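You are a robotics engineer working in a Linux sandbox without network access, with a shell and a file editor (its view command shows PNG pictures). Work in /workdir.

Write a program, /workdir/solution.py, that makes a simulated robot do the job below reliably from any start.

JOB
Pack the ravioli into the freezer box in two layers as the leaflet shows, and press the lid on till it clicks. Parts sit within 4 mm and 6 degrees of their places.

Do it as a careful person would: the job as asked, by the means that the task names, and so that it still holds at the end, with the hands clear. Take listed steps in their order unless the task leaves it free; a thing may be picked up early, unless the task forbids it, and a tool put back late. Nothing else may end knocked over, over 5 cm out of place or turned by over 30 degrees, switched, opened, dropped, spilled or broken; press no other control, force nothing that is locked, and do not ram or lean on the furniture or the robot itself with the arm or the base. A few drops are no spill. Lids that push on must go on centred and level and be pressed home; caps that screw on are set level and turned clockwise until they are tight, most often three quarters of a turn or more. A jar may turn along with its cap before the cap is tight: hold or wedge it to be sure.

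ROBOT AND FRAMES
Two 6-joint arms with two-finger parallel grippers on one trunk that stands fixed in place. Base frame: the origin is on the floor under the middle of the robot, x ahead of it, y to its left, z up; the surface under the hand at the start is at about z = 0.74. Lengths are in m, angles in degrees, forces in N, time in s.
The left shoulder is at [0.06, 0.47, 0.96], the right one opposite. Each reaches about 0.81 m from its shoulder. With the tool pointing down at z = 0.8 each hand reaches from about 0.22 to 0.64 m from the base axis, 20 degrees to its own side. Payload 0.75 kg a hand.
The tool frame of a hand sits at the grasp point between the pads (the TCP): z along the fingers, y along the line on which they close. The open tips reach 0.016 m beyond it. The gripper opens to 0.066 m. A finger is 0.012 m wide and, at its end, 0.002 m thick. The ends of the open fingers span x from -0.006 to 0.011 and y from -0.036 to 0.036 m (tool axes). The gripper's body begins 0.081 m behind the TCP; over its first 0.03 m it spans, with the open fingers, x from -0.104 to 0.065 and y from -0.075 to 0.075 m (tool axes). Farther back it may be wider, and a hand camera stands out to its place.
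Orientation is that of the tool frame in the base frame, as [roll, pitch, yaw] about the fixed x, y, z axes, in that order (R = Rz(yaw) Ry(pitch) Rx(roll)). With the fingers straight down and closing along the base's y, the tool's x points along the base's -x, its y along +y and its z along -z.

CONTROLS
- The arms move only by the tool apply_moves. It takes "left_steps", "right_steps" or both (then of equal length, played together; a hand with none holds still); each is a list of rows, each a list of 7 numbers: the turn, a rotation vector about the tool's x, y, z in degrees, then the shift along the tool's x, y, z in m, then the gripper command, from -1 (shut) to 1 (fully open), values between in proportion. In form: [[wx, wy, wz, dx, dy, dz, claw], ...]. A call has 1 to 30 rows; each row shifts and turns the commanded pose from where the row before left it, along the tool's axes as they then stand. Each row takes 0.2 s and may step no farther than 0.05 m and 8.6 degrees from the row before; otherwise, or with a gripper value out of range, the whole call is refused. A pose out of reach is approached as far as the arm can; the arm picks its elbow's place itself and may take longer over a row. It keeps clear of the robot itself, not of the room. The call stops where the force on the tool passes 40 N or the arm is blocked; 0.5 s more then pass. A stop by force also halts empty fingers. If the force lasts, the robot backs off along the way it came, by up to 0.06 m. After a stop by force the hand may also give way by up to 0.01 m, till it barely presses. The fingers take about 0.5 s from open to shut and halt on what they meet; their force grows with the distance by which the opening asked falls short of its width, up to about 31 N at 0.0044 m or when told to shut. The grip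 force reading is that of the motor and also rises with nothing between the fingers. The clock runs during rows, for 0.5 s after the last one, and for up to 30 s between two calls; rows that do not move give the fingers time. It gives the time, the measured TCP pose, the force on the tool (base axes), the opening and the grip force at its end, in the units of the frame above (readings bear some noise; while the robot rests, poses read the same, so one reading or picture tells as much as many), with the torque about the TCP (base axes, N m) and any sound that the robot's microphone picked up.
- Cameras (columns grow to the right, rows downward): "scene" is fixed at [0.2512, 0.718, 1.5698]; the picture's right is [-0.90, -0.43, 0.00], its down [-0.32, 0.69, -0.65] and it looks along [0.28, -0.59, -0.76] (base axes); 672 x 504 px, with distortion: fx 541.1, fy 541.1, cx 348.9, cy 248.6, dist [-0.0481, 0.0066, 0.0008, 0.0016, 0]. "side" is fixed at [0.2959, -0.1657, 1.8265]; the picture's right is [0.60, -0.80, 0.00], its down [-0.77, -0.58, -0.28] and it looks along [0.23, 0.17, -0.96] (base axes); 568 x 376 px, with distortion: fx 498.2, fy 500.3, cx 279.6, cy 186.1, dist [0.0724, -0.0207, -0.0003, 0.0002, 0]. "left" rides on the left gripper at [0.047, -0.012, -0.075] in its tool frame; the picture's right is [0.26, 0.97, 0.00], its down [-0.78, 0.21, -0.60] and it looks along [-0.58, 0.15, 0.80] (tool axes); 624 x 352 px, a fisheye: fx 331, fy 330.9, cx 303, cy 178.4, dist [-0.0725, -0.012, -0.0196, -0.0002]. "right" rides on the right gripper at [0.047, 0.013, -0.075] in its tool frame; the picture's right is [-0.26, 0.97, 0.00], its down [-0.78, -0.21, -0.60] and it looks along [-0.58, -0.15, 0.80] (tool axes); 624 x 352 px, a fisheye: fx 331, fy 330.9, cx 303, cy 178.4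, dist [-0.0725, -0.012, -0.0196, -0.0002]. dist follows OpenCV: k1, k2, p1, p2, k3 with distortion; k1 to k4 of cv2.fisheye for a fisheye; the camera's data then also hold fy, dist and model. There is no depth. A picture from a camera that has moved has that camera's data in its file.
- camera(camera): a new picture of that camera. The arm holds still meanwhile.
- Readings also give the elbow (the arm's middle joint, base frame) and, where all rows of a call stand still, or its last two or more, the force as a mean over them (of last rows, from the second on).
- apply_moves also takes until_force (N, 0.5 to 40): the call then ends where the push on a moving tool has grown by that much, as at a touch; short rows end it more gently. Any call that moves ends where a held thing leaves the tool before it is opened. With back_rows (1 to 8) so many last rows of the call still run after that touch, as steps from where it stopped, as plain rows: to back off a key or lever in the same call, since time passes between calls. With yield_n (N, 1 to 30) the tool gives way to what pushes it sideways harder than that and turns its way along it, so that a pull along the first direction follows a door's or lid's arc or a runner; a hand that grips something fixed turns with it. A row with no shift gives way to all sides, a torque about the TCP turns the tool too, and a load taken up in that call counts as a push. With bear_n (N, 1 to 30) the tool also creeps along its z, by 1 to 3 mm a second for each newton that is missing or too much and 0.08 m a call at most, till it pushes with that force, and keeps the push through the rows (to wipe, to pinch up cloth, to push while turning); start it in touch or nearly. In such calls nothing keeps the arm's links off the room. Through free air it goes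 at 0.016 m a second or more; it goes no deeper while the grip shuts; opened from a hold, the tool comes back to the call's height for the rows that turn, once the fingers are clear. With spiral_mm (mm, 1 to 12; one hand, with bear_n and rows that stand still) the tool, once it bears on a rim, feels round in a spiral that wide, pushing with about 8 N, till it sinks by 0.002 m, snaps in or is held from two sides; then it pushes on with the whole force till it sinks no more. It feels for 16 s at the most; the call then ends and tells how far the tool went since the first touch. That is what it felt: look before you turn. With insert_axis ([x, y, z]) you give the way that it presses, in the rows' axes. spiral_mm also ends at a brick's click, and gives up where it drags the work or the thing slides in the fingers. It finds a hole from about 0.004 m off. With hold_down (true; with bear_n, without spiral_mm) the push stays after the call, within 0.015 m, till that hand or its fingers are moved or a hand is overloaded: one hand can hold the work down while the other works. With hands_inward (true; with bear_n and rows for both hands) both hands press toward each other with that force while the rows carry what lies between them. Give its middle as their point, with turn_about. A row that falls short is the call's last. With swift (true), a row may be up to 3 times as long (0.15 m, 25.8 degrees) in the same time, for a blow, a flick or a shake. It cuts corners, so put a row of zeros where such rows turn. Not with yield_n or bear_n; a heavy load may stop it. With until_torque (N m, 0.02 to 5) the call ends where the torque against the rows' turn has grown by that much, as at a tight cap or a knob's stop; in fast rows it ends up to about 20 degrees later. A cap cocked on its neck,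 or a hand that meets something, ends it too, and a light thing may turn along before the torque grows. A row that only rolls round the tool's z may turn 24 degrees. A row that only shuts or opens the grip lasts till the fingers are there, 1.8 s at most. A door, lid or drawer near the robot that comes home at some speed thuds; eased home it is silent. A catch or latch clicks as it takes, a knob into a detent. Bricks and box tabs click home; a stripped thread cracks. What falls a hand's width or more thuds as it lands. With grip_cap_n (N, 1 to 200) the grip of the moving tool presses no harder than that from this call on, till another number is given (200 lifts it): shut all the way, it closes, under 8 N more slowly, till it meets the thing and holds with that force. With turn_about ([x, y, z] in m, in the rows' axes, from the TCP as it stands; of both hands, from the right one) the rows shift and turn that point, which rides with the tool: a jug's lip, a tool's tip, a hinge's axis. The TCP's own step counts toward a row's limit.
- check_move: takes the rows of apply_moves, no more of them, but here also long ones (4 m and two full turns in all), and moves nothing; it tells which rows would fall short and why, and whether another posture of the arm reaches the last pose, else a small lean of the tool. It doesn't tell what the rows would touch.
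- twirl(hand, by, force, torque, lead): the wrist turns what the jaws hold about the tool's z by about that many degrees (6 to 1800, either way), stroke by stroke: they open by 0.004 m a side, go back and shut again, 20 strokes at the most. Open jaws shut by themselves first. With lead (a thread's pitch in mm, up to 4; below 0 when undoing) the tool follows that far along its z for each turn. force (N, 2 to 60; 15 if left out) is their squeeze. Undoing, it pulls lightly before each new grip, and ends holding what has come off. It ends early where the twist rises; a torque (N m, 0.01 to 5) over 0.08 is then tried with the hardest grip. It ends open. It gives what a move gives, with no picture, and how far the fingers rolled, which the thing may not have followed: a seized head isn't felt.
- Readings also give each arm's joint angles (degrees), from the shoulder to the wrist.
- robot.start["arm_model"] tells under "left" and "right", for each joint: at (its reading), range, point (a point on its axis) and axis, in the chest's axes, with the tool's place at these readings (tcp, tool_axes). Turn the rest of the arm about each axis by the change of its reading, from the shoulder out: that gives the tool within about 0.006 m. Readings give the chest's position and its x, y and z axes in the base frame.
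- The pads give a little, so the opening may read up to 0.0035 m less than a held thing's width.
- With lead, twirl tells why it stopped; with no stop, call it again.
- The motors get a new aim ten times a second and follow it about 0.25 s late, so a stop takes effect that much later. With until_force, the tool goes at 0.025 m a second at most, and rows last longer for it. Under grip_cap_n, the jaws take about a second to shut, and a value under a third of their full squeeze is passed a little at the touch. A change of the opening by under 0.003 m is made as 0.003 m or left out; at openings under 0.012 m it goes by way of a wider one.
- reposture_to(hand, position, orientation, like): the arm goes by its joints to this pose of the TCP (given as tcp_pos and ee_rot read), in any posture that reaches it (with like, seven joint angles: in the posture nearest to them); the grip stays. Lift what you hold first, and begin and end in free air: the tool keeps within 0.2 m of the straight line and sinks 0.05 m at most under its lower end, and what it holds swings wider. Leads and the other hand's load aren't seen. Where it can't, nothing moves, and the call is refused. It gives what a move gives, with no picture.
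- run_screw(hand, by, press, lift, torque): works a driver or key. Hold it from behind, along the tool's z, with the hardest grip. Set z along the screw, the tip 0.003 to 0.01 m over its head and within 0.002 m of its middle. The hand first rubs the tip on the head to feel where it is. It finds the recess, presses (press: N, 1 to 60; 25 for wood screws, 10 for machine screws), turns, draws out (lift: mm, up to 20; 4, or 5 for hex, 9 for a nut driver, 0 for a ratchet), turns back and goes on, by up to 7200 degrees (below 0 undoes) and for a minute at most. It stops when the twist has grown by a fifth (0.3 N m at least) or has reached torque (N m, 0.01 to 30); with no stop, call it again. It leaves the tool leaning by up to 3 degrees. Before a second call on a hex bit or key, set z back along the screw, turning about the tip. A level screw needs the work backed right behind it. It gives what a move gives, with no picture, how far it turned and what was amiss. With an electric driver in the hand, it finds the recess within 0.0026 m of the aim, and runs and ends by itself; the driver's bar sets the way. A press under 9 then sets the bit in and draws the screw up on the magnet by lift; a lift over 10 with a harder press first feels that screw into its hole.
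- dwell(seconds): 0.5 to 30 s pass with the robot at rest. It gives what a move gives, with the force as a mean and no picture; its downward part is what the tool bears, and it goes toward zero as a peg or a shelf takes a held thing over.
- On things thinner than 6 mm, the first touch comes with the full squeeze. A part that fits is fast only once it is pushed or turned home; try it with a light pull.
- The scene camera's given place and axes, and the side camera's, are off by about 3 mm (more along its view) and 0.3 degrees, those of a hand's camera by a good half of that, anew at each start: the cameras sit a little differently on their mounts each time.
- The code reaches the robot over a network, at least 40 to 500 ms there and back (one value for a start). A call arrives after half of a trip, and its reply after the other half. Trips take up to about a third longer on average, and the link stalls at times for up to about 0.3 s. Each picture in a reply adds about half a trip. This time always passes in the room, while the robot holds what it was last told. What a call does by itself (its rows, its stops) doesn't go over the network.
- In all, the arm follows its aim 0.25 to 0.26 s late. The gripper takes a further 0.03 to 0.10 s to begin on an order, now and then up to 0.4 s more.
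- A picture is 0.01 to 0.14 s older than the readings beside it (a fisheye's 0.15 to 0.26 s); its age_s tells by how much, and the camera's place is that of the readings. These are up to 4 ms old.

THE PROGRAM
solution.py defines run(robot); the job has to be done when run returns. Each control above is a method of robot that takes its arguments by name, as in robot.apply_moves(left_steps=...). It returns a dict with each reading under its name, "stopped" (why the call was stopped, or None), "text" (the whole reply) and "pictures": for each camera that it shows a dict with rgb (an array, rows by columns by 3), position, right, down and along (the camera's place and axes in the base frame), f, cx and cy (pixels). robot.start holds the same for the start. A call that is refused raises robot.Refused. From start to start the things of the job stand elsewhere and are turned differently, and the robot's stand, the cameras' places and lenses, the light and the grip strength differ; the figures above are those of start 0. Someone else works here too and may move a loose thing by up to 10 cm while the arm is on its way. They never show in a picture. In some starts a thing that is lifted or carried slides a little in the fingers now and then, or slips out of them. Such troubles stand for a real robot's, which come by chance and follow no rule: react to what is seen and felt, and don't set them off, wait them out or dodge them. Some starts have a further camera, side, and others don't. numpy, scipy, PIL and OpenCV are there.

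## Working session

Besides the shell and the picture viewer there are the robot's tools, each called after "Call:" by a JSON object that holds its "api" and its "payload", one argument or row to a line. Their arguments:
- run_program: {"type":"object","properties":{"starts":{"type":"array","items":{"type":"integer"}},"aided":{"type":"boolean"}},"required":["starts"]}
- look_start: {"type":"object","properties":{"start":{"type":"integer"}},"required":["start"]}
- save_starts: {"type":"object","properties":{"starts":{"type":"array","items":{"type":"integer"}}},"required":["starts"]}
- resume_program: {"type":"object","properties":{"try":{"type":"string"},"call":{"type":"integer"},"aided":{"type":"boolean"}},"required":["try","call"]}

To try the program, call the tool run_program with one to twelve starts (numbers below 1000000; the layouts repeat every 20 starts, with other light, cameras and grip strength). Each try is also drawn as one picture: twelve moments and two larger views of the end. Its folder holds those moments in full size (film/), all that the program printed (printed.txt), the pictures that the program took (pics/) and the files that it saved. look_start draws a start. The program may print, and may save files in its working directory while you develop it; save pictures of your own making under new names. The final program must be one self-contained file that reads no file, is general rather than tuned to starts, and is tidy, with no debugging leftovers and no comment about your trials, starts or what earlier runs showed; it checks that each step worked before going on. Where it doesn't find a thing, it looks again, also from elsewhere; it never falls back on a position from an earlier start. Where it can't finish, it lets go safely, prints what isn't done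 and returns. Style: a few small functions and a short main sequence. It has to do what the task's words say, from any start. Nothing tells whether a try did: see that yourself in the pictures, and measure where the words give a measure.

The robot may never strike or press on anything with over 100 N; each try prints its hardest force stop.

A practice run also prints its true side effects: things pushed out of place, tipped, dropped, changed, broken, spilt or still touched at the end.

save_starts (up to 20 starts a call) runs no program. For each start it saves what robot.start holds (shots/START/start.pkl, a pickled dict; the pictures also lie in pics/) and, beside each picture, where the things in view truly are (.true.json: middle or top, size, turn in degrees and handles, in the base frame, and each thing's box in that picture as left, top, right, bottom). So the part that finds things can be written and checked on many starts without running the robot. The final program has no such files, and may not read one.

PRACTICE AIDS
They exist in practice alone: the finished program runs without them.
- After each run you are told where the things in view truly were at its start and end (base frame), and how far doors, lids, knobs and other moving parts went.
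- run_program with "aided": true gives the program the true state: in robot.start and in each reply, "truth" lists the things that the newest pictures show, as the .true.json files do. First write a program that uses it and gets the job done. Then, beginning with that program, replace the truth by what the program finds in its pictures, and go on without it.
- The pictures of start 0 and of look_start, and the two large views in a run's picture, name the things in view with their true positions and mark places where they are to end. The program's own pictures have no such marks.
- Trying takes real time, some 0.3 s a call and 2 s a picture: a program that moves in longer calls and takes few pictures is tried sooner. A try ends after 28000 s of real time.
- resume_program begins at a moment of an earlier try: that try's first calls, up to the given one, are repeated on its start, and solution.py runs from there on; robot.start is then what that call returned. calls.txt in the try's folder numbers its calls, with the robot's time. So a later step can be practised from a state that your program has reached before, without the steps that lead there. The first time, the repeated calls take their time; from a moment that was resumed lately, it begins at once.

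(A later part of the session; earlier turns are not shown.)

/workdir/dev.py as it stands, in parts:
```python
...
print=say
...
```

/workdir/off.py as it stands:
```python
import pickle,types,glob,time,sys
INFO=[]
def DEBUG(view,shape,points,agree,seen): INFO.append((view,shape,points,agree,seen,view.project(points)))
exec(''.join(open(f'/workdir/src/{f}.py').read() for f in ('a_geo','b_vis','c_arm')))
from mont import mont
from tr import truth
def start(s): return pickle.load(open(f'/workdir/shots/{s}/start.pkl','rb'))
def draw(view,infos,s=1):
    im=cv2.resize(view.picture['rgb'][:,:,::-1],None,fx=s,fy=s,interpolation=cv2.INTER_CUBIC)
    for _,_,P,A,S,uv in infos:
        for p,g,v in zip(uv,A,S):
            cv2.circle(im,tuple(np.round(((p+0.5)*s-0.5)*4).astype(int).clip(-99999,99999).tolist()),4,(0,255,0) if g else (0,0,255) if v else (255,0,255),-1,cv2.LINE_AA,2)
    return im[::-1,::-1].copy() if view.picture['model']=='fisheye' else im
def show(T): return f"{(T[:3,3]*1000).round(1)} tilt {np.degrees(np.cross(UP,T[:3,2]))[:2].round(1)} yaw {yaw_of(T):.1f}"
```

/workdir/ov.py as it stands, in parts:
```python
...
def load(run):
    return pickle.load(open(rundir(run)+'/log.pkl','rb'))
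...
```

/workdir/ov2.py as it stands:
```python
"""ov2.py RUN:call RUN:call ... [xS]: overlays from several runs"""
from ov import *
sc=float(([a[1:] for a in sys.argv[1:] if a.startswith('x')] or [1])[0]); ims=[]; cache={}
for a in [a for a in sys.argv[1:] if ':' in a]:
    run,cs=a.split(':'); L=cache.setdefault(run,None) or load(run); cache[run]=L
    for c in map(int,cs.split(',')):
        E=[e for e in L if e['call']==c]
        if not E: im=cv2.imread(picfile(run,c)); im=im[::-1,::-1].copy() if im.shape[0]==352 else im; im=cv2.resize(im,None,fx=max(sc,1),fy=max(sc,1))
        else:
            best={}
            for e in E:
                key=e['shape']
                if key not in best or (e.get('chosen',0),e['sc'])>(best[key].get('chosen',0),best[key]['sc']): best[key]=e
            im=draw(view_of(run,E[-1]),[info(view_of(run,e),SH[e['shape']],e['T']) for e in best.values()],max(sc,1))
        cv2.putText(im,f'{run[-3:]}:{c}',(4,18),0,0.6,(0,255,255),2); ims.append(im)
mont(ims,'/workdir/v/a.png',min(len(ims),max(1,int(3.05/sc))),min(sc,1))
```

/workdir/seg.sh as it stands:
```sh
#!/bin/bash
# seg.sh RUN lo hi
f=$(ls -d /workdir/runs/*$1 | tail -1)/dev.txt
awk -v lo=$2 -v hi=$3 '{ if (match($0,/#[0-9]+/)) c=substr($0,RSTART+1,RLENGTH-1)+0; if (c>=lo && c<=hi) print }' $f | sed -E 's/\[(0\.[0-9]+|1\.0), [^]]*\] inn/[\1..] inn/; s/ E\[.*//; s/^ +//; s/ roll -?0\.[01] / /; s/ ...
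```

View /workdir/v/a.png

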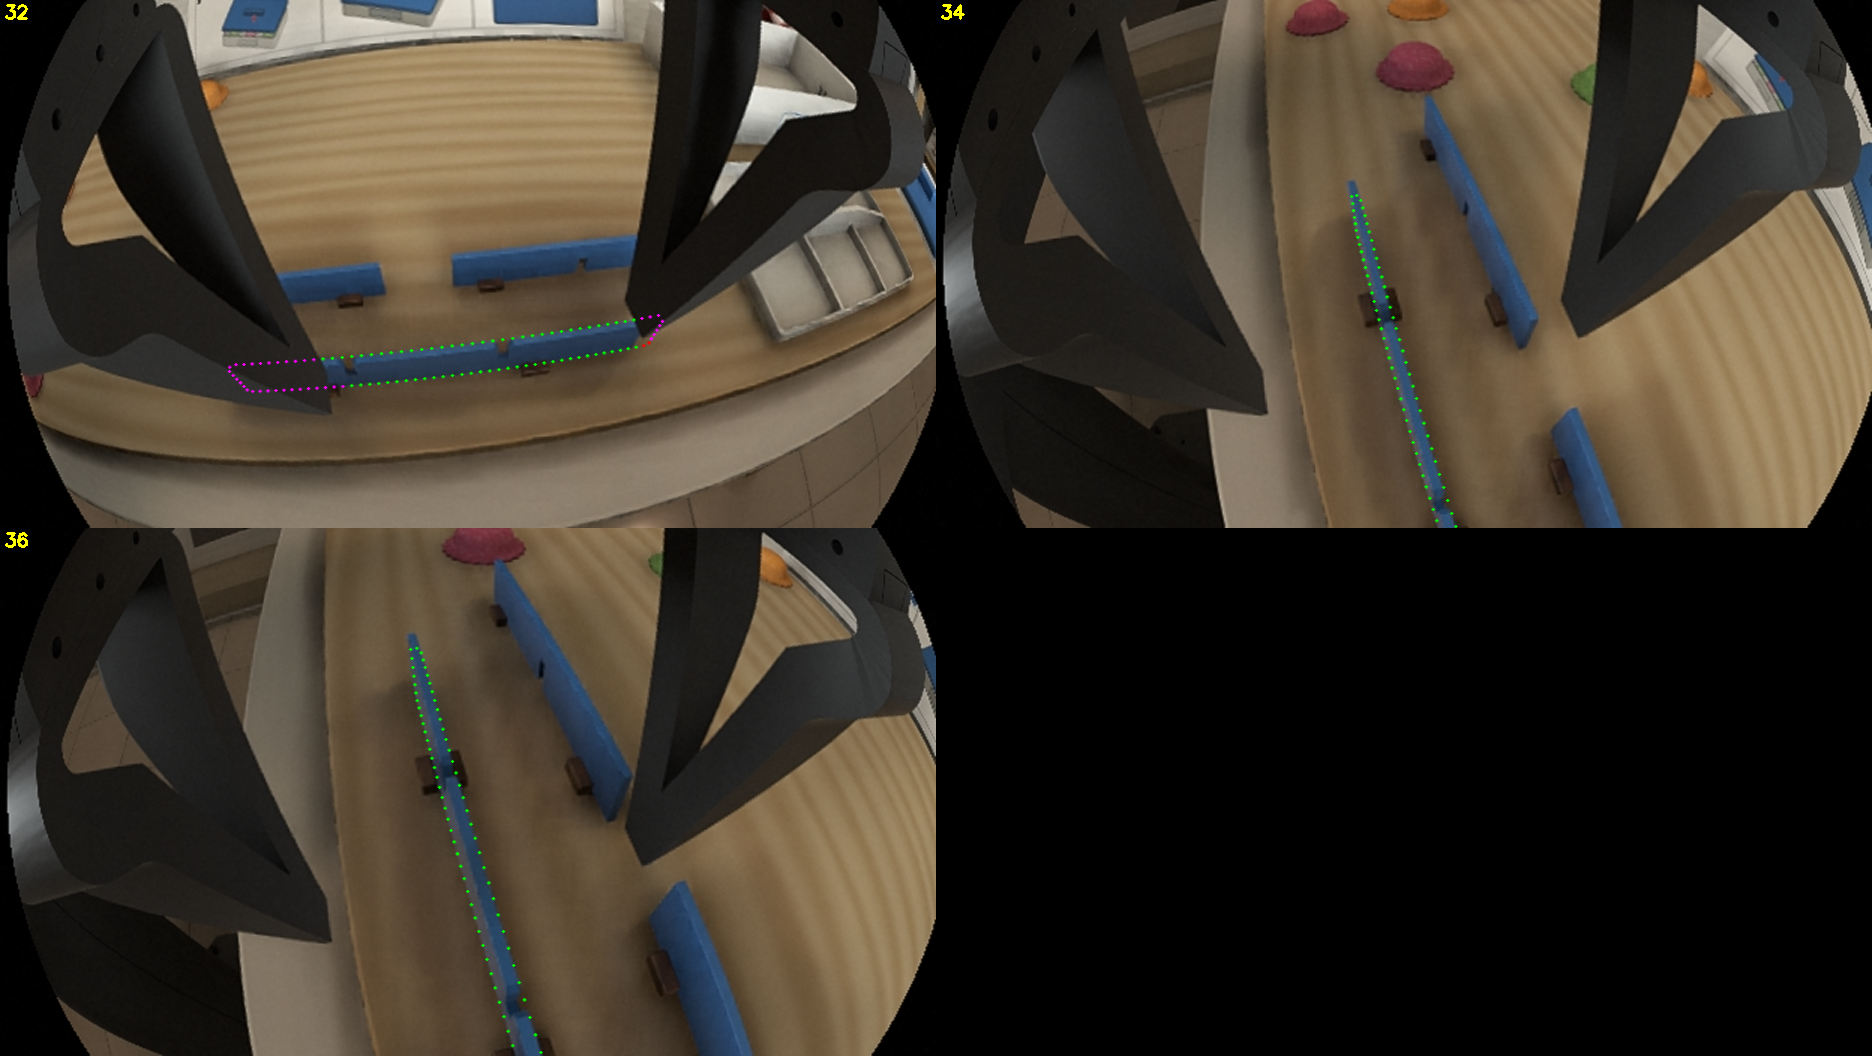

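```bash
cd /workdir && sed -i "s/E=\[e for e in L if e\['call'\]==c\]/E=[e for e in L if e['call']==c and 'cam' in e]/" ov.py ov2.py && python3 ov.py 019_start139 67 71 73 75 78 85 88 90 92; grep "hand#7" runs/019_start139/dev.txt
```

```text
   hand#71 short divider sc 0.25 d[-0.5  1.7  1. ] r[ 0.1  0.2 -0.1]
   hand#71 short divider sc 0.73 d[-1.4  1.3  9.1] r[ 0.  -0.5  0.1]
   hand#73 short divider sc 0.70 d[0.  0.2 0. ] r[-0. -0.  0.]
   hand#73 short divider sc 0.69 d[0.1 0.2 0.1] r[-0.2  0.2  0.1]
   hand#75 short divider sc 0.75 d[ 0.1  0.1 -0. ] r[-0. -0.  0.]
   hand#75 short divider sc 0.73 d[ 0.6  0.2 -0.4] r[-0.2  0.   0. ]
   hand#78 short divider sc 0.71 d[ 0.1  0.  -0. ] r[-0. -0.  0.]
   hand#78 short divider sc 0.73 d[ 0.3  0.1 -0.6] r[-0.1  0.2  0.1]
```

View /workdir/v/a.png

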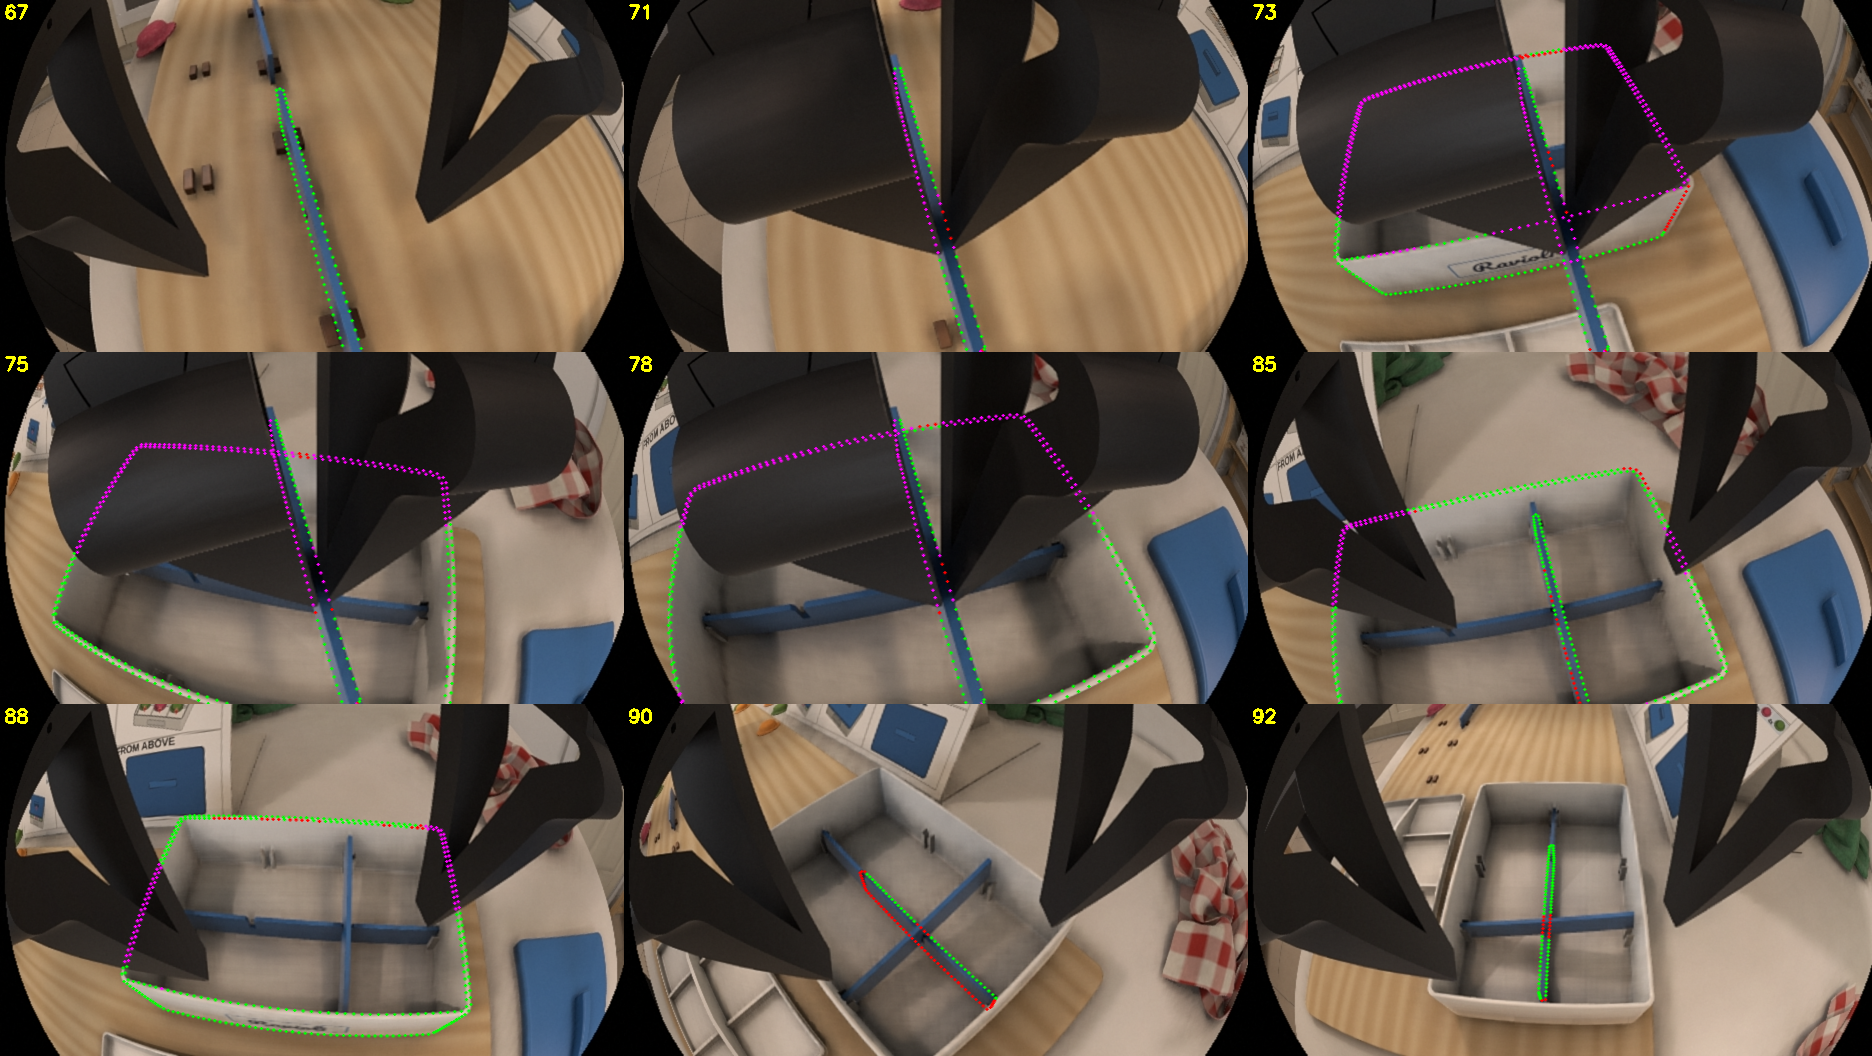

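```bash
cd /workdir && ./seg.sh 019_start133 325 460 165
```

```text
mv#325 r to [ 473.1 -325.8 766.9] hd -48.3 lean -17.0 off [ 0.7 -0.2 -0.9] r[-0.3 -0. 0.3] F[1.8, 1.0, -1.8] st 0.00
at [-0.2 -0.8 3. ] t[ 0.3 -0. ] y-89.7
grip#326 right 0.0389 {} -> w 0.0388 F 0.0 at [ 474. -326.1 766.4] hd -48.4 lean -16.7 roll -0.2
mv#327 r to [ 474. -326.1 831.4] hd -48.4 lean -16.7 roll -0.2 off [ 1.4 -1. 2. ] r[ 0.5 -0.1 0.3] F[1.3, 0.8, -2.3] st 0.00
grip#328 right 0.0660 {} -> w 0.0661 F 0.0 at [ 476. -327.4 834.1] hd -48.5 lean -16.7 roll 0.1
spot#329 box [ 501.5 -389.7 752.1] y86.6 [0.62..] inn[ 0.4 -0.1 0.3] TRUE [ 510 -393 779] y-93 t0
spot#329 orange raviolo [ 473.4 -325.4 755.8] y-3.3 [1.0] inn[-0.4 0.8 -0.5] TRUE [ 481 -328 765] y-12 t0
misfit orange raviolo [ 0.5 -0.2 -0.4] y-89.9
== orange raviolo call 329 clock 541.9
mv#330 r to [ 431.2 -402.5 905.1] hd 10.3 lean -0.0 off [-2.9 -1.6 -0.1] r[-0. -0.3 0.1] F[5.6, 0.2, -0.4] st 0.00
mv#331 l to [372.7 266.3 959. ] hd -33.1 lean -0.0 off [ 1.8 1.9 -2.6] r[0.3 0.5 0. ] F[-3.1, 2.6, -0.6] st 0.00
spot#332 orange raviolo NOT SEEN [453.6 213.5 752. ] y-0.1 [0.0..] inn[0. 0. 0.] TRUE [307 292 761] y-129 t0
mv#333 l to [346.8 191. 986. ] hd 11.9 lean -0.0 off [ 1.6 2.5 -0.4] r[ 0.4 -0.2 -0.2] F[-2.5, 2.0, -1.0] st 0.00
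spot#334 orange raviolo [313.7 296.2 751.9] y0.0 [0.0..] inn[-139.9 82.7 -0.3] TRUE [307 292 761] y-129 t0
mv#335 l to [299.5 304.4 818.6] hd -30.0 lean 35.0 off [-0.9 -3.9 -0.6] r[-0.7 0.6 0.5] F[0.6, -0.1, 0.7] st 0.81
spot#336 orange raviolo [313.7 297.2 752. ] y-0.2 [0.87] inn[-1.4 1.6 -0.6] TRUE [307 292 761] y-129 t0
mv#337 l to [313.7 297.2 814.5] hd -40.0 lean 10.0 off [-13.8 -2.4 4. ] r[-13.8 -16.7 7.8] F[-2.1, 0.8, 0.2] st 0.00
spot#338 orange raviolo [313.6 296.8 752.1] y-0.3 [0.87] inn[-0.5 -0.6 0.3] TRUE [307 292 761] y-129 t0
grip#339 left 0.0400 {} -> w 0.0391 F 0.0 at [300.1 293.7 818.5] hd -32.4 lean 31.6 roll -1.5
a move was refused: row 3 steps farther than a row can; nothing moved
grip#340 left 0.0441 {} -> w 0.0441 F 0.1 at [300.9 293.3 819.1] hd -32.4 lean 31.7 roll -1.3
mv#341 l to [300.9 293.3 855.5] hd -32.4 lean 31.7 roll -1.3 off [ 0.5 -1.9 -30.7] r[-0.8 -0.4 -0.1] F[0.6, -0.7, -1.4] st 0.62
grip#342 left 0.0660 {} -> w 0.0661 F 0.0 at [301.3 290.6 825.8] hd -32.4 lean 32.7 roll -2.1
mv#343 l to [372.7 266.3 959. ] hd -33.1 lean -0.0 off [ -71.2 24. -131.9] r[-19.6 -26.6 1.2] F[0.9, -1.1, 0.4] st 0.00
mv#344 r to [ 446.1 -399.8 872.6] hd 10.3 lean -0.0 off [1.5 2.6 0.2] r[ 0.3 0.1 -0. ] F[-3.8, -0.5, 1.2] st 0.00
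spot#345 box [ 502.8 -390.2 752. ] y86.4 [0.75..] inn[ 1.2 -0.5 0. ] TRUE [ 510 -393 779] y-93 t0
mv#346 r to [ 432.5 -402.8 905. ] hd 10.2 lean -0.0 off [-1.8 -0.4 -1.3] r[-0.2 0.2 0.1] F[3.5, 1.4, -2.2] st 0.00
mv#347 l to [254.7 337.1 905. ] hd -34.3 lean -0.0 off [ 47.7 -46.8 -75.9] r[-20.1 -26.5 2.4] F[0.8, -1.2, -1.0] st 0.00
spot#348 orange raviolo [313.8 296.6 752.1] y-0.2 [0.77..] inn[ 0.3 -0.3 0.2] TRUE [307 292 761] y-129 t0
mv#349 l to [299.6 304.8 818.8] hd -30.0 lean 35.0 off [-1.5 1.6 1.2] r[-0.5 0.3 0.5] F[1.5, -0.5, 0.8] st 0.81
spot#350 orange raviolo [313.3 296.5 752.2] y-0.5 [0.88] inn[-0.4 -0.3 0.4] TRUE [307 292 761] y-129 t0
mv#351 l to [313.3 296.5 814.7] hd -40.0 lean 10.0 off [-13.1 9.7 4.1] r[-12.6 -17.6 8.6] F[-1.9, 0.5, -0.3] st 0.00
spot#352 orange raviolo [313.2 296.6 752.3] y-0.7 [0.89] inn[-0. -0. 0.2] TRUE [307 292 761] y-129 t0
grip#353 left 0.0400 {} -> w 0.041 F 0.0 at [300.4 305.1 819.1] hd -31.2 lean 31.6 roll -0.3
mv#354 l to [313.2 296.6 777.8] hd -40.2 lean 10.0 off [-12.3 8.3 38.7] r[-12.6 -16.6 8.9] F[-2.4, 0.6, 0.3] st 0.07
spot#355 orange raviolo [313. 296.7 752.3] y-1.0 [0.9] inn[-0.2 0.2 -0.1] TRUE [307 292 761] y-129 t0
mv#356 l to [313. 296.7 759.8] hd -40.5 lean 10.0 off [-2. -2.2 10.9] r[-2.5 -2.8 1.6] F[-1.6, 0.8, 0.7] st 0.24
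mv#357 l to [313. 296.7 759.8] hd -40.5 lean 10.0 off [-2.2 0.6 1.4] r[-0.3 -0.3 0.6] F[-2.9, 1.5, 0.2] st 0.24
mv#358 l to [313. 296.7 759.8] hd -40.5 lean 10.0 off [-1. 0.7 0.5] r[-0. 0.2 0.8] F[-2.9, 0.9, 1.4] st 0.24
grip#359 left 0.0000 {'grip_cap_n': 3} -> w 0.0319 F 3.2 at [313.3 297.7 759.5] hd -40.0 lean 9.8 roll -0.2
mv#360 l to [313.3 297.7 789.5] hd -40.0 lean 9.8 roll -0.2 off [ 1.4 -1. 3.7] r[-0.3 -0.6 0.1] F[0.5, -0.2, -1.8] st 0.00
mv#362 l to [343. -18.2 781.8] hd -74.9 lean 9.0 off [-4.8 4.8 -8.9] r[ 1. 0.8 -0.2] F[1.5, -0.8, 1.1] st 0.00
mv#363 l to [343. -18.2 761.8] hd -74.9 lean 9.0 off [ 1.5 0.9 -0.4] r[-0.1 -0.2 -0.4] F[-3.5, 4.9, 1.0] st 0.00
grip#364 left 0.0519 {} -> w 0.0521 F 0.1 at [344.7 -18.4 762.1] hd -75.2 lean 9.3 roll 0.2
mv#365 l to [344.7 -18.4 802.1] hd -75.2 lean 9.3 roll 0.2 off [-0.3 1.1 -3.2] r[0.3 0.2 0. ] F[-0.2, -0.1, -2.7] st 0.00
grip#366 left 0.0660 {} -> w 0.0661 F 0.1 at [344.9 -18.2 801.6] hd -74.9 lean 9.0 roll 0.0
mv#367 l to [372.7 266.3 959. ] hd -33.1 lean -0.0 off [ -15. -152.8 -55.7] r[ -5. -2.5 -23.2] F[3.1, -4.2, -0.5] st 0.00
mv#369 r to [344.7 -17.3 814.5] hd -220.0 lean -17.0 off [ 3.6 -5.8 -4.4] r[-1.1 -0.5 -0.4] F[-0.3, 1.2, 0.9] st 0.09
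spot#370 orange raviolo [323. -22.3 751.9] y-35.8 [0.05..] inn[-21.6 -5. -0.2] TRUE [333 -24 761] y-164 t0
mv#371 r to [323. -22.3 814.4] hd -220.1 lean -17.0 off [-2. 1.8 0.9] r[-0.1 0.1 -0.3] F[-0.4, 1.0, 1.3] st 0.00
spot#372 orange raviolo [323.2 -22.5 751.9] y-35.7 [1.0] inn[ 0.3 -0.3 0.1] TRUE [333 -24 761] y-164 t0
grip#373 right 0.0400 {} -> w 0.0391 F 0.1 at [320.2 -21.7 810.2] hd -220.3 lean -17.0 roll 0.3
mv#374 r to [323.2 -22.5 777.4] hd -220.0 lean -17.0 off [-1.4 2.3 3.7] r[ 0.3 -0.1 -0.1] F[-0.3, 0.6, 2.1] st 0.00
spot#375 orange raviolo [323.3 -22.4 752. ] y-35.7 [0.97] inn[0.2 0.1 0.2] TRUE [333 -24 761] y-164 t0
mv#376 r to [323.3 -22.4 759.5] hd -220.0 lean -17.0 off [ 0.2 -0.1 0.9] r[ 0.1 -0. 0.1] F[-0.3, 0.1, 2.0] st 0.00
grip#377 right 0.0000 {'grip_cap_n': 3} -> w 0.0319 F 3.9 at [323.3 -22.7 758.9] hd -219.9 lean -16.9 roll -0.0
mv#378 r to [323.3 -22.7 788.9] hd -219.9 lean -16.9 off [-1.5 0.3 1.3] r[-0.1 0.6 0.2] F[0.2, 0.7, -3.6] st 0.00
mv#380 r to [ 531.8 -455.4 821. ] hd -228.6 lean -17.0 off [-4.7 0.9 -8.4] r[ 1.3 0.2 -0.5] F[0.8, 0.3, 1.2] st 0.00
spot#381 box [ 502.5 -390.3 752.1] y86.6 [0.54..] inn[-0.4 -0.2 0.2] TRUE [ 510 -393 779] y-93 t0
mv#382 r to [ 531.8 -455.7 787.2] hd -228.4 lean -17.0 off [-2. 2.5 0.6] r[0. 0.6 0.2] F[-3.4, -1.5, 1.5] st 0.00
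mv#383 r to [ 531.8 -455.7 766.9] hd -228.4 lean -17.0 off [0.5 1.9 1.6] r[0.2 0. 0.3] F[0.4, 0.0, 2.0] st 0.00
mv#384 r to [ 531.8 -455.7 766.9] hd -228.4 lean -17.0 off [0.5 1.2 0.1] r[ 0.1 -0.1 -0.2] F[0.7, -0.1, 1.7] st 0.00
mv#385 r to [ 531.8 -455.7 766.9] hd -228.4 lean -17.0 off [-0.9 -0.3 -1.2] r[ 0.1 -0.1 0.2] F[1.0, 0.8, 0.7] st 0.00
at [-0.3 0.8 2.6] y-130.5
grip#386 right 0.0389 {} -> w 0.0388 F 0.0 at [ 530.9 -455.9 765.6] hd -228.3 lean -16.9 roll -0.1
mv#387 r to [ 530.9 -455.9 830.6] hd -228.3 lean -16.9 off [ 2.7 -0.2 2.2] r[ 0.2 -0. -0.2] F[0.9, 0.1, -2.8] st 0.00
grip#388 right 0.0660 {} -> w 0.0661 F 0.0 at [ 533.9 -456.2 833.9] hd -228.4 lean -16.9 roll -0.3
spot#389 box [ 502.5 -390.3 752.2] y86.6 [0.58..] inn[-0. 0.2 0. ] TRUE [ 510 -393 779] y-93 t0
spot#389 orange raviolo [ 531.5 -455. 755.8] y-43.9 [0.97] inn[ 1.5 -0.6 -0.5] TRUE [ 539 -457 765] y-173 t0
misfit orange raviolo [-0.8 -0.9 -0.3] y-130.5
== orange raviolo call 389 clock 634.4
mv#390 r to [ 432.2 -402.9 905.2] hd 10.2 lean -0.0 off [-3.4 -0.2 -0.6] r[-0.3 -0.5 0.1] F[5.7, 1.0, -1.2] st 0.00
mv#391 l to [372.7 266.3 959. ] hd -33.1 lean -0.0 off [ -16.4 -138.8 -53.8] r[ -4.7 -2.2 -22. ] F[4.2, -3.3, -0.9] st 0.00
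spot#392 orange raviolo NOT SEEN [453.6 213.5 752. ] y-0.1 [0.0..] inn[0. 0. 0.] TRUE [269 206 761] y49 t0
mv#393 l to [346.8 191. 986. ] hd 11.9 lean -0.0 off [ 11. -61.7 -79.5] r[ -3.8 -4.3 -66.8] F[3.6, -3.8, -0.1] st 0.00
spot#394 orange raviolo NOT SEEN [453.6 213.5 752. ] y-0.1 [0.0..] inn[0. 0. 0.] TRUE [269 206 761] y49 t0
mv#395 l to [431.1 320.4 986. ] hd -78.1 lean -0.0 off [-5. -7.8 -4.8] r[-2.4 1.5 1. ] F[0.6, -0.5, -3.6] st 0.00
spot#396 orange raviolo [275.7 209.4 749.1] t[ 2.7 -3.4] y-0.2 [0.0..] inn[-177.8 -4.1 -2.9] TRUE [269 206 761] y49 t0
mv#397 l to [265.2 222. 815.8] hd -50.0 lean 35.0 off [ 2.9 5.2 36.3] r[ 0.7 0.7 -0.4] F[0.4, -0.6, 2.1] st 0.88
spot#398 orange raviolo [276.7 210.4 751.6] t[ 2.9 -3.1] y-0.1 [0.56..] inn[1. 1. 2.4] TRUE [269 206 761] y49 t0
mv#399 l to [276.7 210.4 814.1] hd 0.0 lean 15.0 off [-8.1 15.5 47.3] r[ -8.7 -18.7 -50.3] F[0.0, -0.5, -3.6] st 0.00
spot#400 orange raviolo NOT SEEN [276.7 210.4 751.6] t[ 2.9 -3.1] y-0.1 [0.0..] inn[0. 0. 0.] TRUE [269 206 761] y49 t0
the orange raviolo is not where it was
mv#401 l to [372.7 266.3 959. ] hd -33.1 lean -0.0 off [-97.2 -46.9 -80.9] r[-24. -26.7 -16.7] F[0.0, -0.6, -2.7] st 0.00
mv#402 r to [ 447.1 -400.3 872.6] hd 10.2 lean -0.0 off [ 1.7 0.4 -0.3] r[-0.1 0.1 0.1] F[-3.4, -0.2, 0.7] st 0.00
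spot#403 box [ 502.7 -390.1 752. ] y86.4 [0.75..] inn[0.1 0.2 0. ] TRUE [ 510 -393 779] y-93 t0
mv#404 r to [ 432.4 -402.8 905. ] hd 10.2 lean -0.0 off [-1. 0.2 0.6] r[0.2 0.3 0.1] F[3.5, 1.7, -1.3] st 0.00
mv#405 l to [230.9 265.2 905. ] hd -50.2 lean -0.0 off [ 42.4 -41.9 -14.1] r[-25.9 -20.8 -0.5] F[0.0, -0.2, -2.7] st 0.00
spot#406 orange raviolo NOT SEEN [276.7 210.4 752. ] y-0.1 [0.0..] inn[0. 0. 0.] TRUE [269 206 761] y49 t0
mv#407 l to [193. 218. 932.] hd -5.2 lean -0.0 off [ 80.8 5.6 -36.5] r[-16.6 -29.7 -44. ] F[1.1, -0.3, -1.2] st 0.00
spot#408 orange raviolo NOT SEEN [276.7 210.4 752. ] y-0.1 [0.0..] inn[0. 0. 0.] TRUE [269 206 761] y49 t0
mv#409 l to [284.2 294.1 932. ] hd -95.2 lean -0.0 off [-1.7 -0.5 1.3] r[-2.8 0.6 0.5] F[-3.0, 1.6, -0.6] st 0.00
spot#410 orange raviolo [277. 210.1 749.8] t[3.5 0.5] y0.0 [1.0] inn[ 0.3 -0.2 -2.2] TRUE [269 206 761] y49 t0
mv#411 l to [266.4 222.7 816.5] hd -50.0 lean 35.0 off [ 0.2 0.9 19.5] r[ 0.6 0.3 -0.3] F[0.0, -0.4, 2.6] st 0.89
spot#412 orange raviolo [276.7 209.9 751.7] t[0.8 0.3] y-0.0 [0.73] inn[-0.3 -0.5 1.9] TRUE [269 206 761] y49 t0
mv#413 l to [276.7 209.9 814.2] hd 0.0 lean 15.0 off [-9. 12.6 44.5] r[ -9. -18.3 -50.2] F[0.0, -0.9, -3.4] st 0.00
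spot#414 orange raviolo NOT SEEN [276.7 209.9 751.7] t[0.8 0.3] y-0.0 [0.1..] inn[ 0.3 -0.1 0.2] TRUE [269 206 761] y49 t0
the orange raviolo is not where it was
mv#415 l to [372.7 266.3 959. ] hd -33.1 lean -0.0 off [-87.1 -43.5 -76.1] r[-22.1 -24.4 -15.4] F[-0.2, -0.5, -1.9] st 0.00
mv#416 r to [ 447.3 -400.1 872.6] hd 10.2 lean -0.0 off [-0.4 -0.7 1.1] r[-0.1 0. -0. ] F[-4.0, -0.9, 0.9] st 0.00
spot#417 box [ 502.9 -390.3 752.1] y86.4 [0.72..] inn[ 0.2 -0.1 0.1] TRUE [ 510 -393 779] y-93 t0
mv#418 r to [ 432.7 -402.9 905.1] hd 10.2 lean -0.0 off [-1.5 1.4 -1.1] r[ 0.1 -0.2 -0.1] F[3.6, 1.2, -1.9] st 0.00
mv#419 l to [231. 264.8 905. ] hd -50.2 lean -0.0 off [ 47.5 -33.6 -8.7] r[-22.2 -17.8 0.8] F[-0.5, -0.1, -3.0] st 0.00
spot#420 orange raviolo NOT SEEN [276.7 209.9 752. ] y-0.0 [0.0..] inn[0. 0. 0.] TRUE [269 206 761] y49 t0
mv#421 l to [193. 217.6 932. ] hd -5.2 lean -0.0 off [ 86. 13.7 -31.6] r[-14.5 -25.7 -42.8] F[1.2, -0.6, -1.2] st 0.00
spot#422 orange raviolo NOT SEEN [276.7 209.9 752. ] y-0.0 [0.0..] inn[0. 0. 0.] TRUE [269 206 761] y49 t0
mv#423 l to [284.3 293.6 932. ] hd -95.2 lean -0.0 off [-0.7 -4.1 2.8] r[-2.8 0.9 0.9] F[-1.3, 1.9, -1.4] st 0.00
spot#424 orange raviolo [276.6 209.5 749.9] t[3.2 0.4] y-0.1 [1.0] inn[-0.1 -0.4 -2.1] TRUE [269 206 761] y49 t0
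mv#425 l to [266.1 222.1 816.6] hd -50.0 lean 35.0 off [ 0.1 4.6 13.9] r[ 0.8 0. -0.4] F[1.2, 0.1, 2.9] st 0.90
spot#426 orange raviolo [276.5 210.2 751.8] t[1.5 0.4] y-0.1 [0.8] inn[-0. 0.6 2. ] TRUE [269 206 761] y49 t0
mv#427 l to [276.5 210.2 814.3] hd 0.0 lean 15.0 off [-13. 18. 20.6] r[ -8.1 -17.9 -50.2] F[0.7, -1.1, -3.4] st 0.00
spot#428 orange raviolo [276.4 210. 751.9] t[0.5 0.2] y-0.2 [0.77] inn[-0.2 -0.4 0.1] TRUE [269 206 761] y49 t0
grip#429 left 0.0400 {} -> w 0.0391 F 0.1 at [264. 227.9 835.4] hd -50.7 lean 34.1 roll 0.6
mv#430 l to [276.4 210. 777.4] hd -0.0 lean 15.0 off [-6. 13.3 87.4] r[ -9.1 -19.8 -50.1] F[0.4, 0.3, -3.3] st 0.00
spot#431 orange raviolo NOT SEEN [276.4 210. 751.9] t[0.5 0.2] y-0.2 [0.0..] inn[0. 0. 0.] TRUE [269 206 761] y49 t0
the orange raviolo is not where it was
grip#432 left 0.0441 {} -> w 0.0441 F 0.0 at [271.2 223.1 865.6] hd -50.4 lean 36.1 roll 0.2
mv#433 l to [271.2 223.1 867.6] hd -50.4 lean 36.1 roll 0.2 off [ 3.5 -5.1 11.9] r[-1.5 -1. -0.1] F[-0.4, 0.0, -2.6] st 0.79
grip#434 left 0.0660 {} -> w 0.0661 F 0.1 at [274.8 218.2 879.9] hd -50.4 lean 37.8 roll 0.2
mv#435 l to [372.7 266.3 959. ] hd -33.1 lean -0.0 off [-91.8 -45.1 -74.5] r[-23.7 -26.6 -16. ] F[-1.3, 0.4, -1.8] st 0.00
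mv#436 r to [ 447.5 -400.3 872.6] hd 10.2 lean -0.0 off [ 1.4 0.3 -1. ] r[-0.3 -0. 0.2] F[-2.7, -1.1, 0.3] st 0.00
spot#437 box [ 502.6 -390.3 752.1] y86.4 [0.77..] inn[-0.4 0.1 0.1] TRUE [ 510 -393 779] y-93 t0
mv#438 r to [ 432.3 -402.9 905.1] hd 10.2 lean -0.0 off [ 0.5 1.2 -0.8] r[-0.1 0.2 0. ] F[3.4, 0.5, -1.0] st 0.00
mv#439 l to [230.8 264.8 905. ] hd -50.2 lean -0.0 off [ 45.3 -38.6 -11.3] r[-25.1 -20.4 0. ] F[-0.2, 0.5, -3.7] st 0.00
spot#440 orange raviolo NOT SEEN [276.4 210. 752. ] y-0.2 [0.0..] inn[0. 0. 0.] TRUE [269 206 761] y49 t0
mv#441 l to [192.8 217.6 932. ] hd -5.2 lean -0.0 off [ 84. 8.6 -33.6] r[-16.2 -29.4 -43.2] F[-0.5, -0.8, -2.2] st 0.00
spot#442 orange raviolo NOT SEEN [276.4 210. 752. ] y-0.2 [0.0..] inn[0. 0. 0.] TRUE [269 206 761] y49 t0
mv#443 l to [284.1 293.6 932. ] hd -95.2 lean -0.0 off [-0.3 -1.6 1.4] r[-3.2 0.6 0.6] F[-2.3, 1.5, -1.3] st 0.00
spot#444 orange raviolo [276.5 209.8 750. ] t[ 3. -0.1] y-0.3 [1.0] inn[-0. -0.1 -2.1] TRUE [269 206 761] y49 t0
mv#445 l to [265.9 222.3 816.7] hd -50.0 lean 35.0 off [ 1.1 6. 11.8] r[ 1.4 -0. -0.5] F[1.1, -0.1, 1.4] st 0.90
spot#446 orange raviolo [276.3 210.3 751.9] t[1.5 0.1] y-0.5 [0.82] inn[-0.1 0.5 2. ] TRUE [269 206 761] y49 t0
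mv#447 l to [276.3 210.3 814.4] hd 0.0 lean 15.0 off [-10.2 20.1 17.1] r[ -7.4 -17.7 -50. ] F[-0.8, -1.4, -2.6] st 0.00
spot#448 orange raviolo [276.2 210.2 752. ] t[ 0.2 -0.4] y-0.5 [0.8] inn[-0.1 -0.4 0.2] TRUE [269 206 761] y49 t0
grip#449 left 0.0400 {} -> w 0.041 F 0.1 at [266.1 230.2 832.2] hd -50.3 lean 33.6 roll 0.7
mv#450 l to [276.2 210.2 777.5] hd -0.1 lean 15.0 off [-10.1 19.2 61.3] r[ -7.9 -18.1 -50.1] F[-0.6, 0.0, -4.1] st 0.00
spot#451 orange raviolo [276.2 210.1 752. ] t[-0.7 -0.6] y-0.6 [0.74] inn[ 0. -0.2 0.1] TRUE [269 206 761] y49 t0
mv#453 l to [276.2 210.1 759.5] hd -0.1 lean 15.0 off [-6.5 16.4 80.4] r[ -8.7 -17.3 -47.7] F[-1.9, 0.5, 0.0] st 0.00
mv#454 l to [276.2 210.1 759.5] hd -0.1 lean 15.0 off [-5.8 15.9 79.4] r[ -9. -16.9 -47. ] F[0.0, 1.6, 1.4] st 0.00
mv#455 l to [276.2 210.1 759.5] hd -0.1 lean 15.0 off [-5.6 16.3 77.4] r[ -8.8 -16.7 -46.8] F[-1.6, 1.4, 1.6] st 0.00
mv#456 l to [276.2 210.1 759.5] hd -0.1 lean 15.0 off [-5.1 17.1 76.1] r[ -8.8 -16.5 -46.6] F[-1.7, 2.0, -0.2] st 0.00
grip#457 left 0.0000 {'grip_cap_n': 3} -> w 0.0 F 15.1 at [271.2 226.2 836.2] hd -46.9 lean 33.2 roll -1.7
the orange raviolo was not gripped
grip#458 left 0.0050 {} -> w 0.0061 F 0.0 at [271.3 226. 836.3] hd -46.9 lean 33.2 roll -1.7
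mv#459 l to [271.3 226. 855.1] hd -46.9 lean 33.2 roll -1.7 off [0.5 1. 3.3] r[-0.4 -0.6 -0.9] F[-0.8, -0.4, -3.7] st 0.74
grip#460 left 0.0660 {} -> w 0.0661 F 0.1 at [272.3 227.4 859.3] hd -47.9 lean 33.9 roll -1.4
```

```bash
cd /workdir && ls runs/019_start133 | grep -v "^p0" ; sed -n 333,348p runs/019_start133/calls.txt | cut -c1-400; python3 - <<'EOF'
import pickle,numpy as np
s=pickle.load(open('/workdir/shots/13/start.pkl','rb'))
print(s.keys()); print(s['arm_model']['left']['range'], s['arm_model']['right']['range']); print(s['left_joint angles'])
EOF
```

```text
calls.txt
dev.txt
film
film.png
log.pkl
pics
printed.txt
solution.py
333 550.5 s apply_moves
334 550.9 s camera
335 555.7 s apply_moves
336 556.1 s camera
337 557.5 s apply_moves
338 557.9 s camera
339 560.6 s apply_moves
340 561.7 s apply_moves
341 562.6 s apply_moves
342 563.8 s apply_moves
343 564.6 s apply_moves
344 565.8 s apply_moves
345 566.2 s camera
346 567.7 s apply_moves
347 568.5 s apply_moves
348 568.9 s camera
dict_keys(['stopped', 'text', 'clock', 'left_tcp_pos', 'left_ee_rot', 'left_force', 'left_moment', 'left_width', 'left_gripper_force', 'left_joint angles', 'left_elbow', 'right_tcp_pos', 'right_ee_rot', 'right_force', 'right_moment', 'right_width', 'right_gripper_force', 'right_joint angles', 'right_elbow', 'chest position', 'chest axes', 'pictures', 'arm_model'])
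[[-175.0, 175.0], [-104.0, 70.0], [0.0, 0.0], [2.0, 178.0], [-175.0, 175.0], [-105.0, 126.0], [-175.0, 175.0]] [[-175.0, 175.0], [-104.0, 70.0], [0.0, 0.0], [2.0, 178.0], [-175.0, 175.0], [-105.0, 126.0], [-175.0, 175.0]]
[42.6, 15.1, 0.0, 80.8, 0.0, 85.1, 42.3]
```

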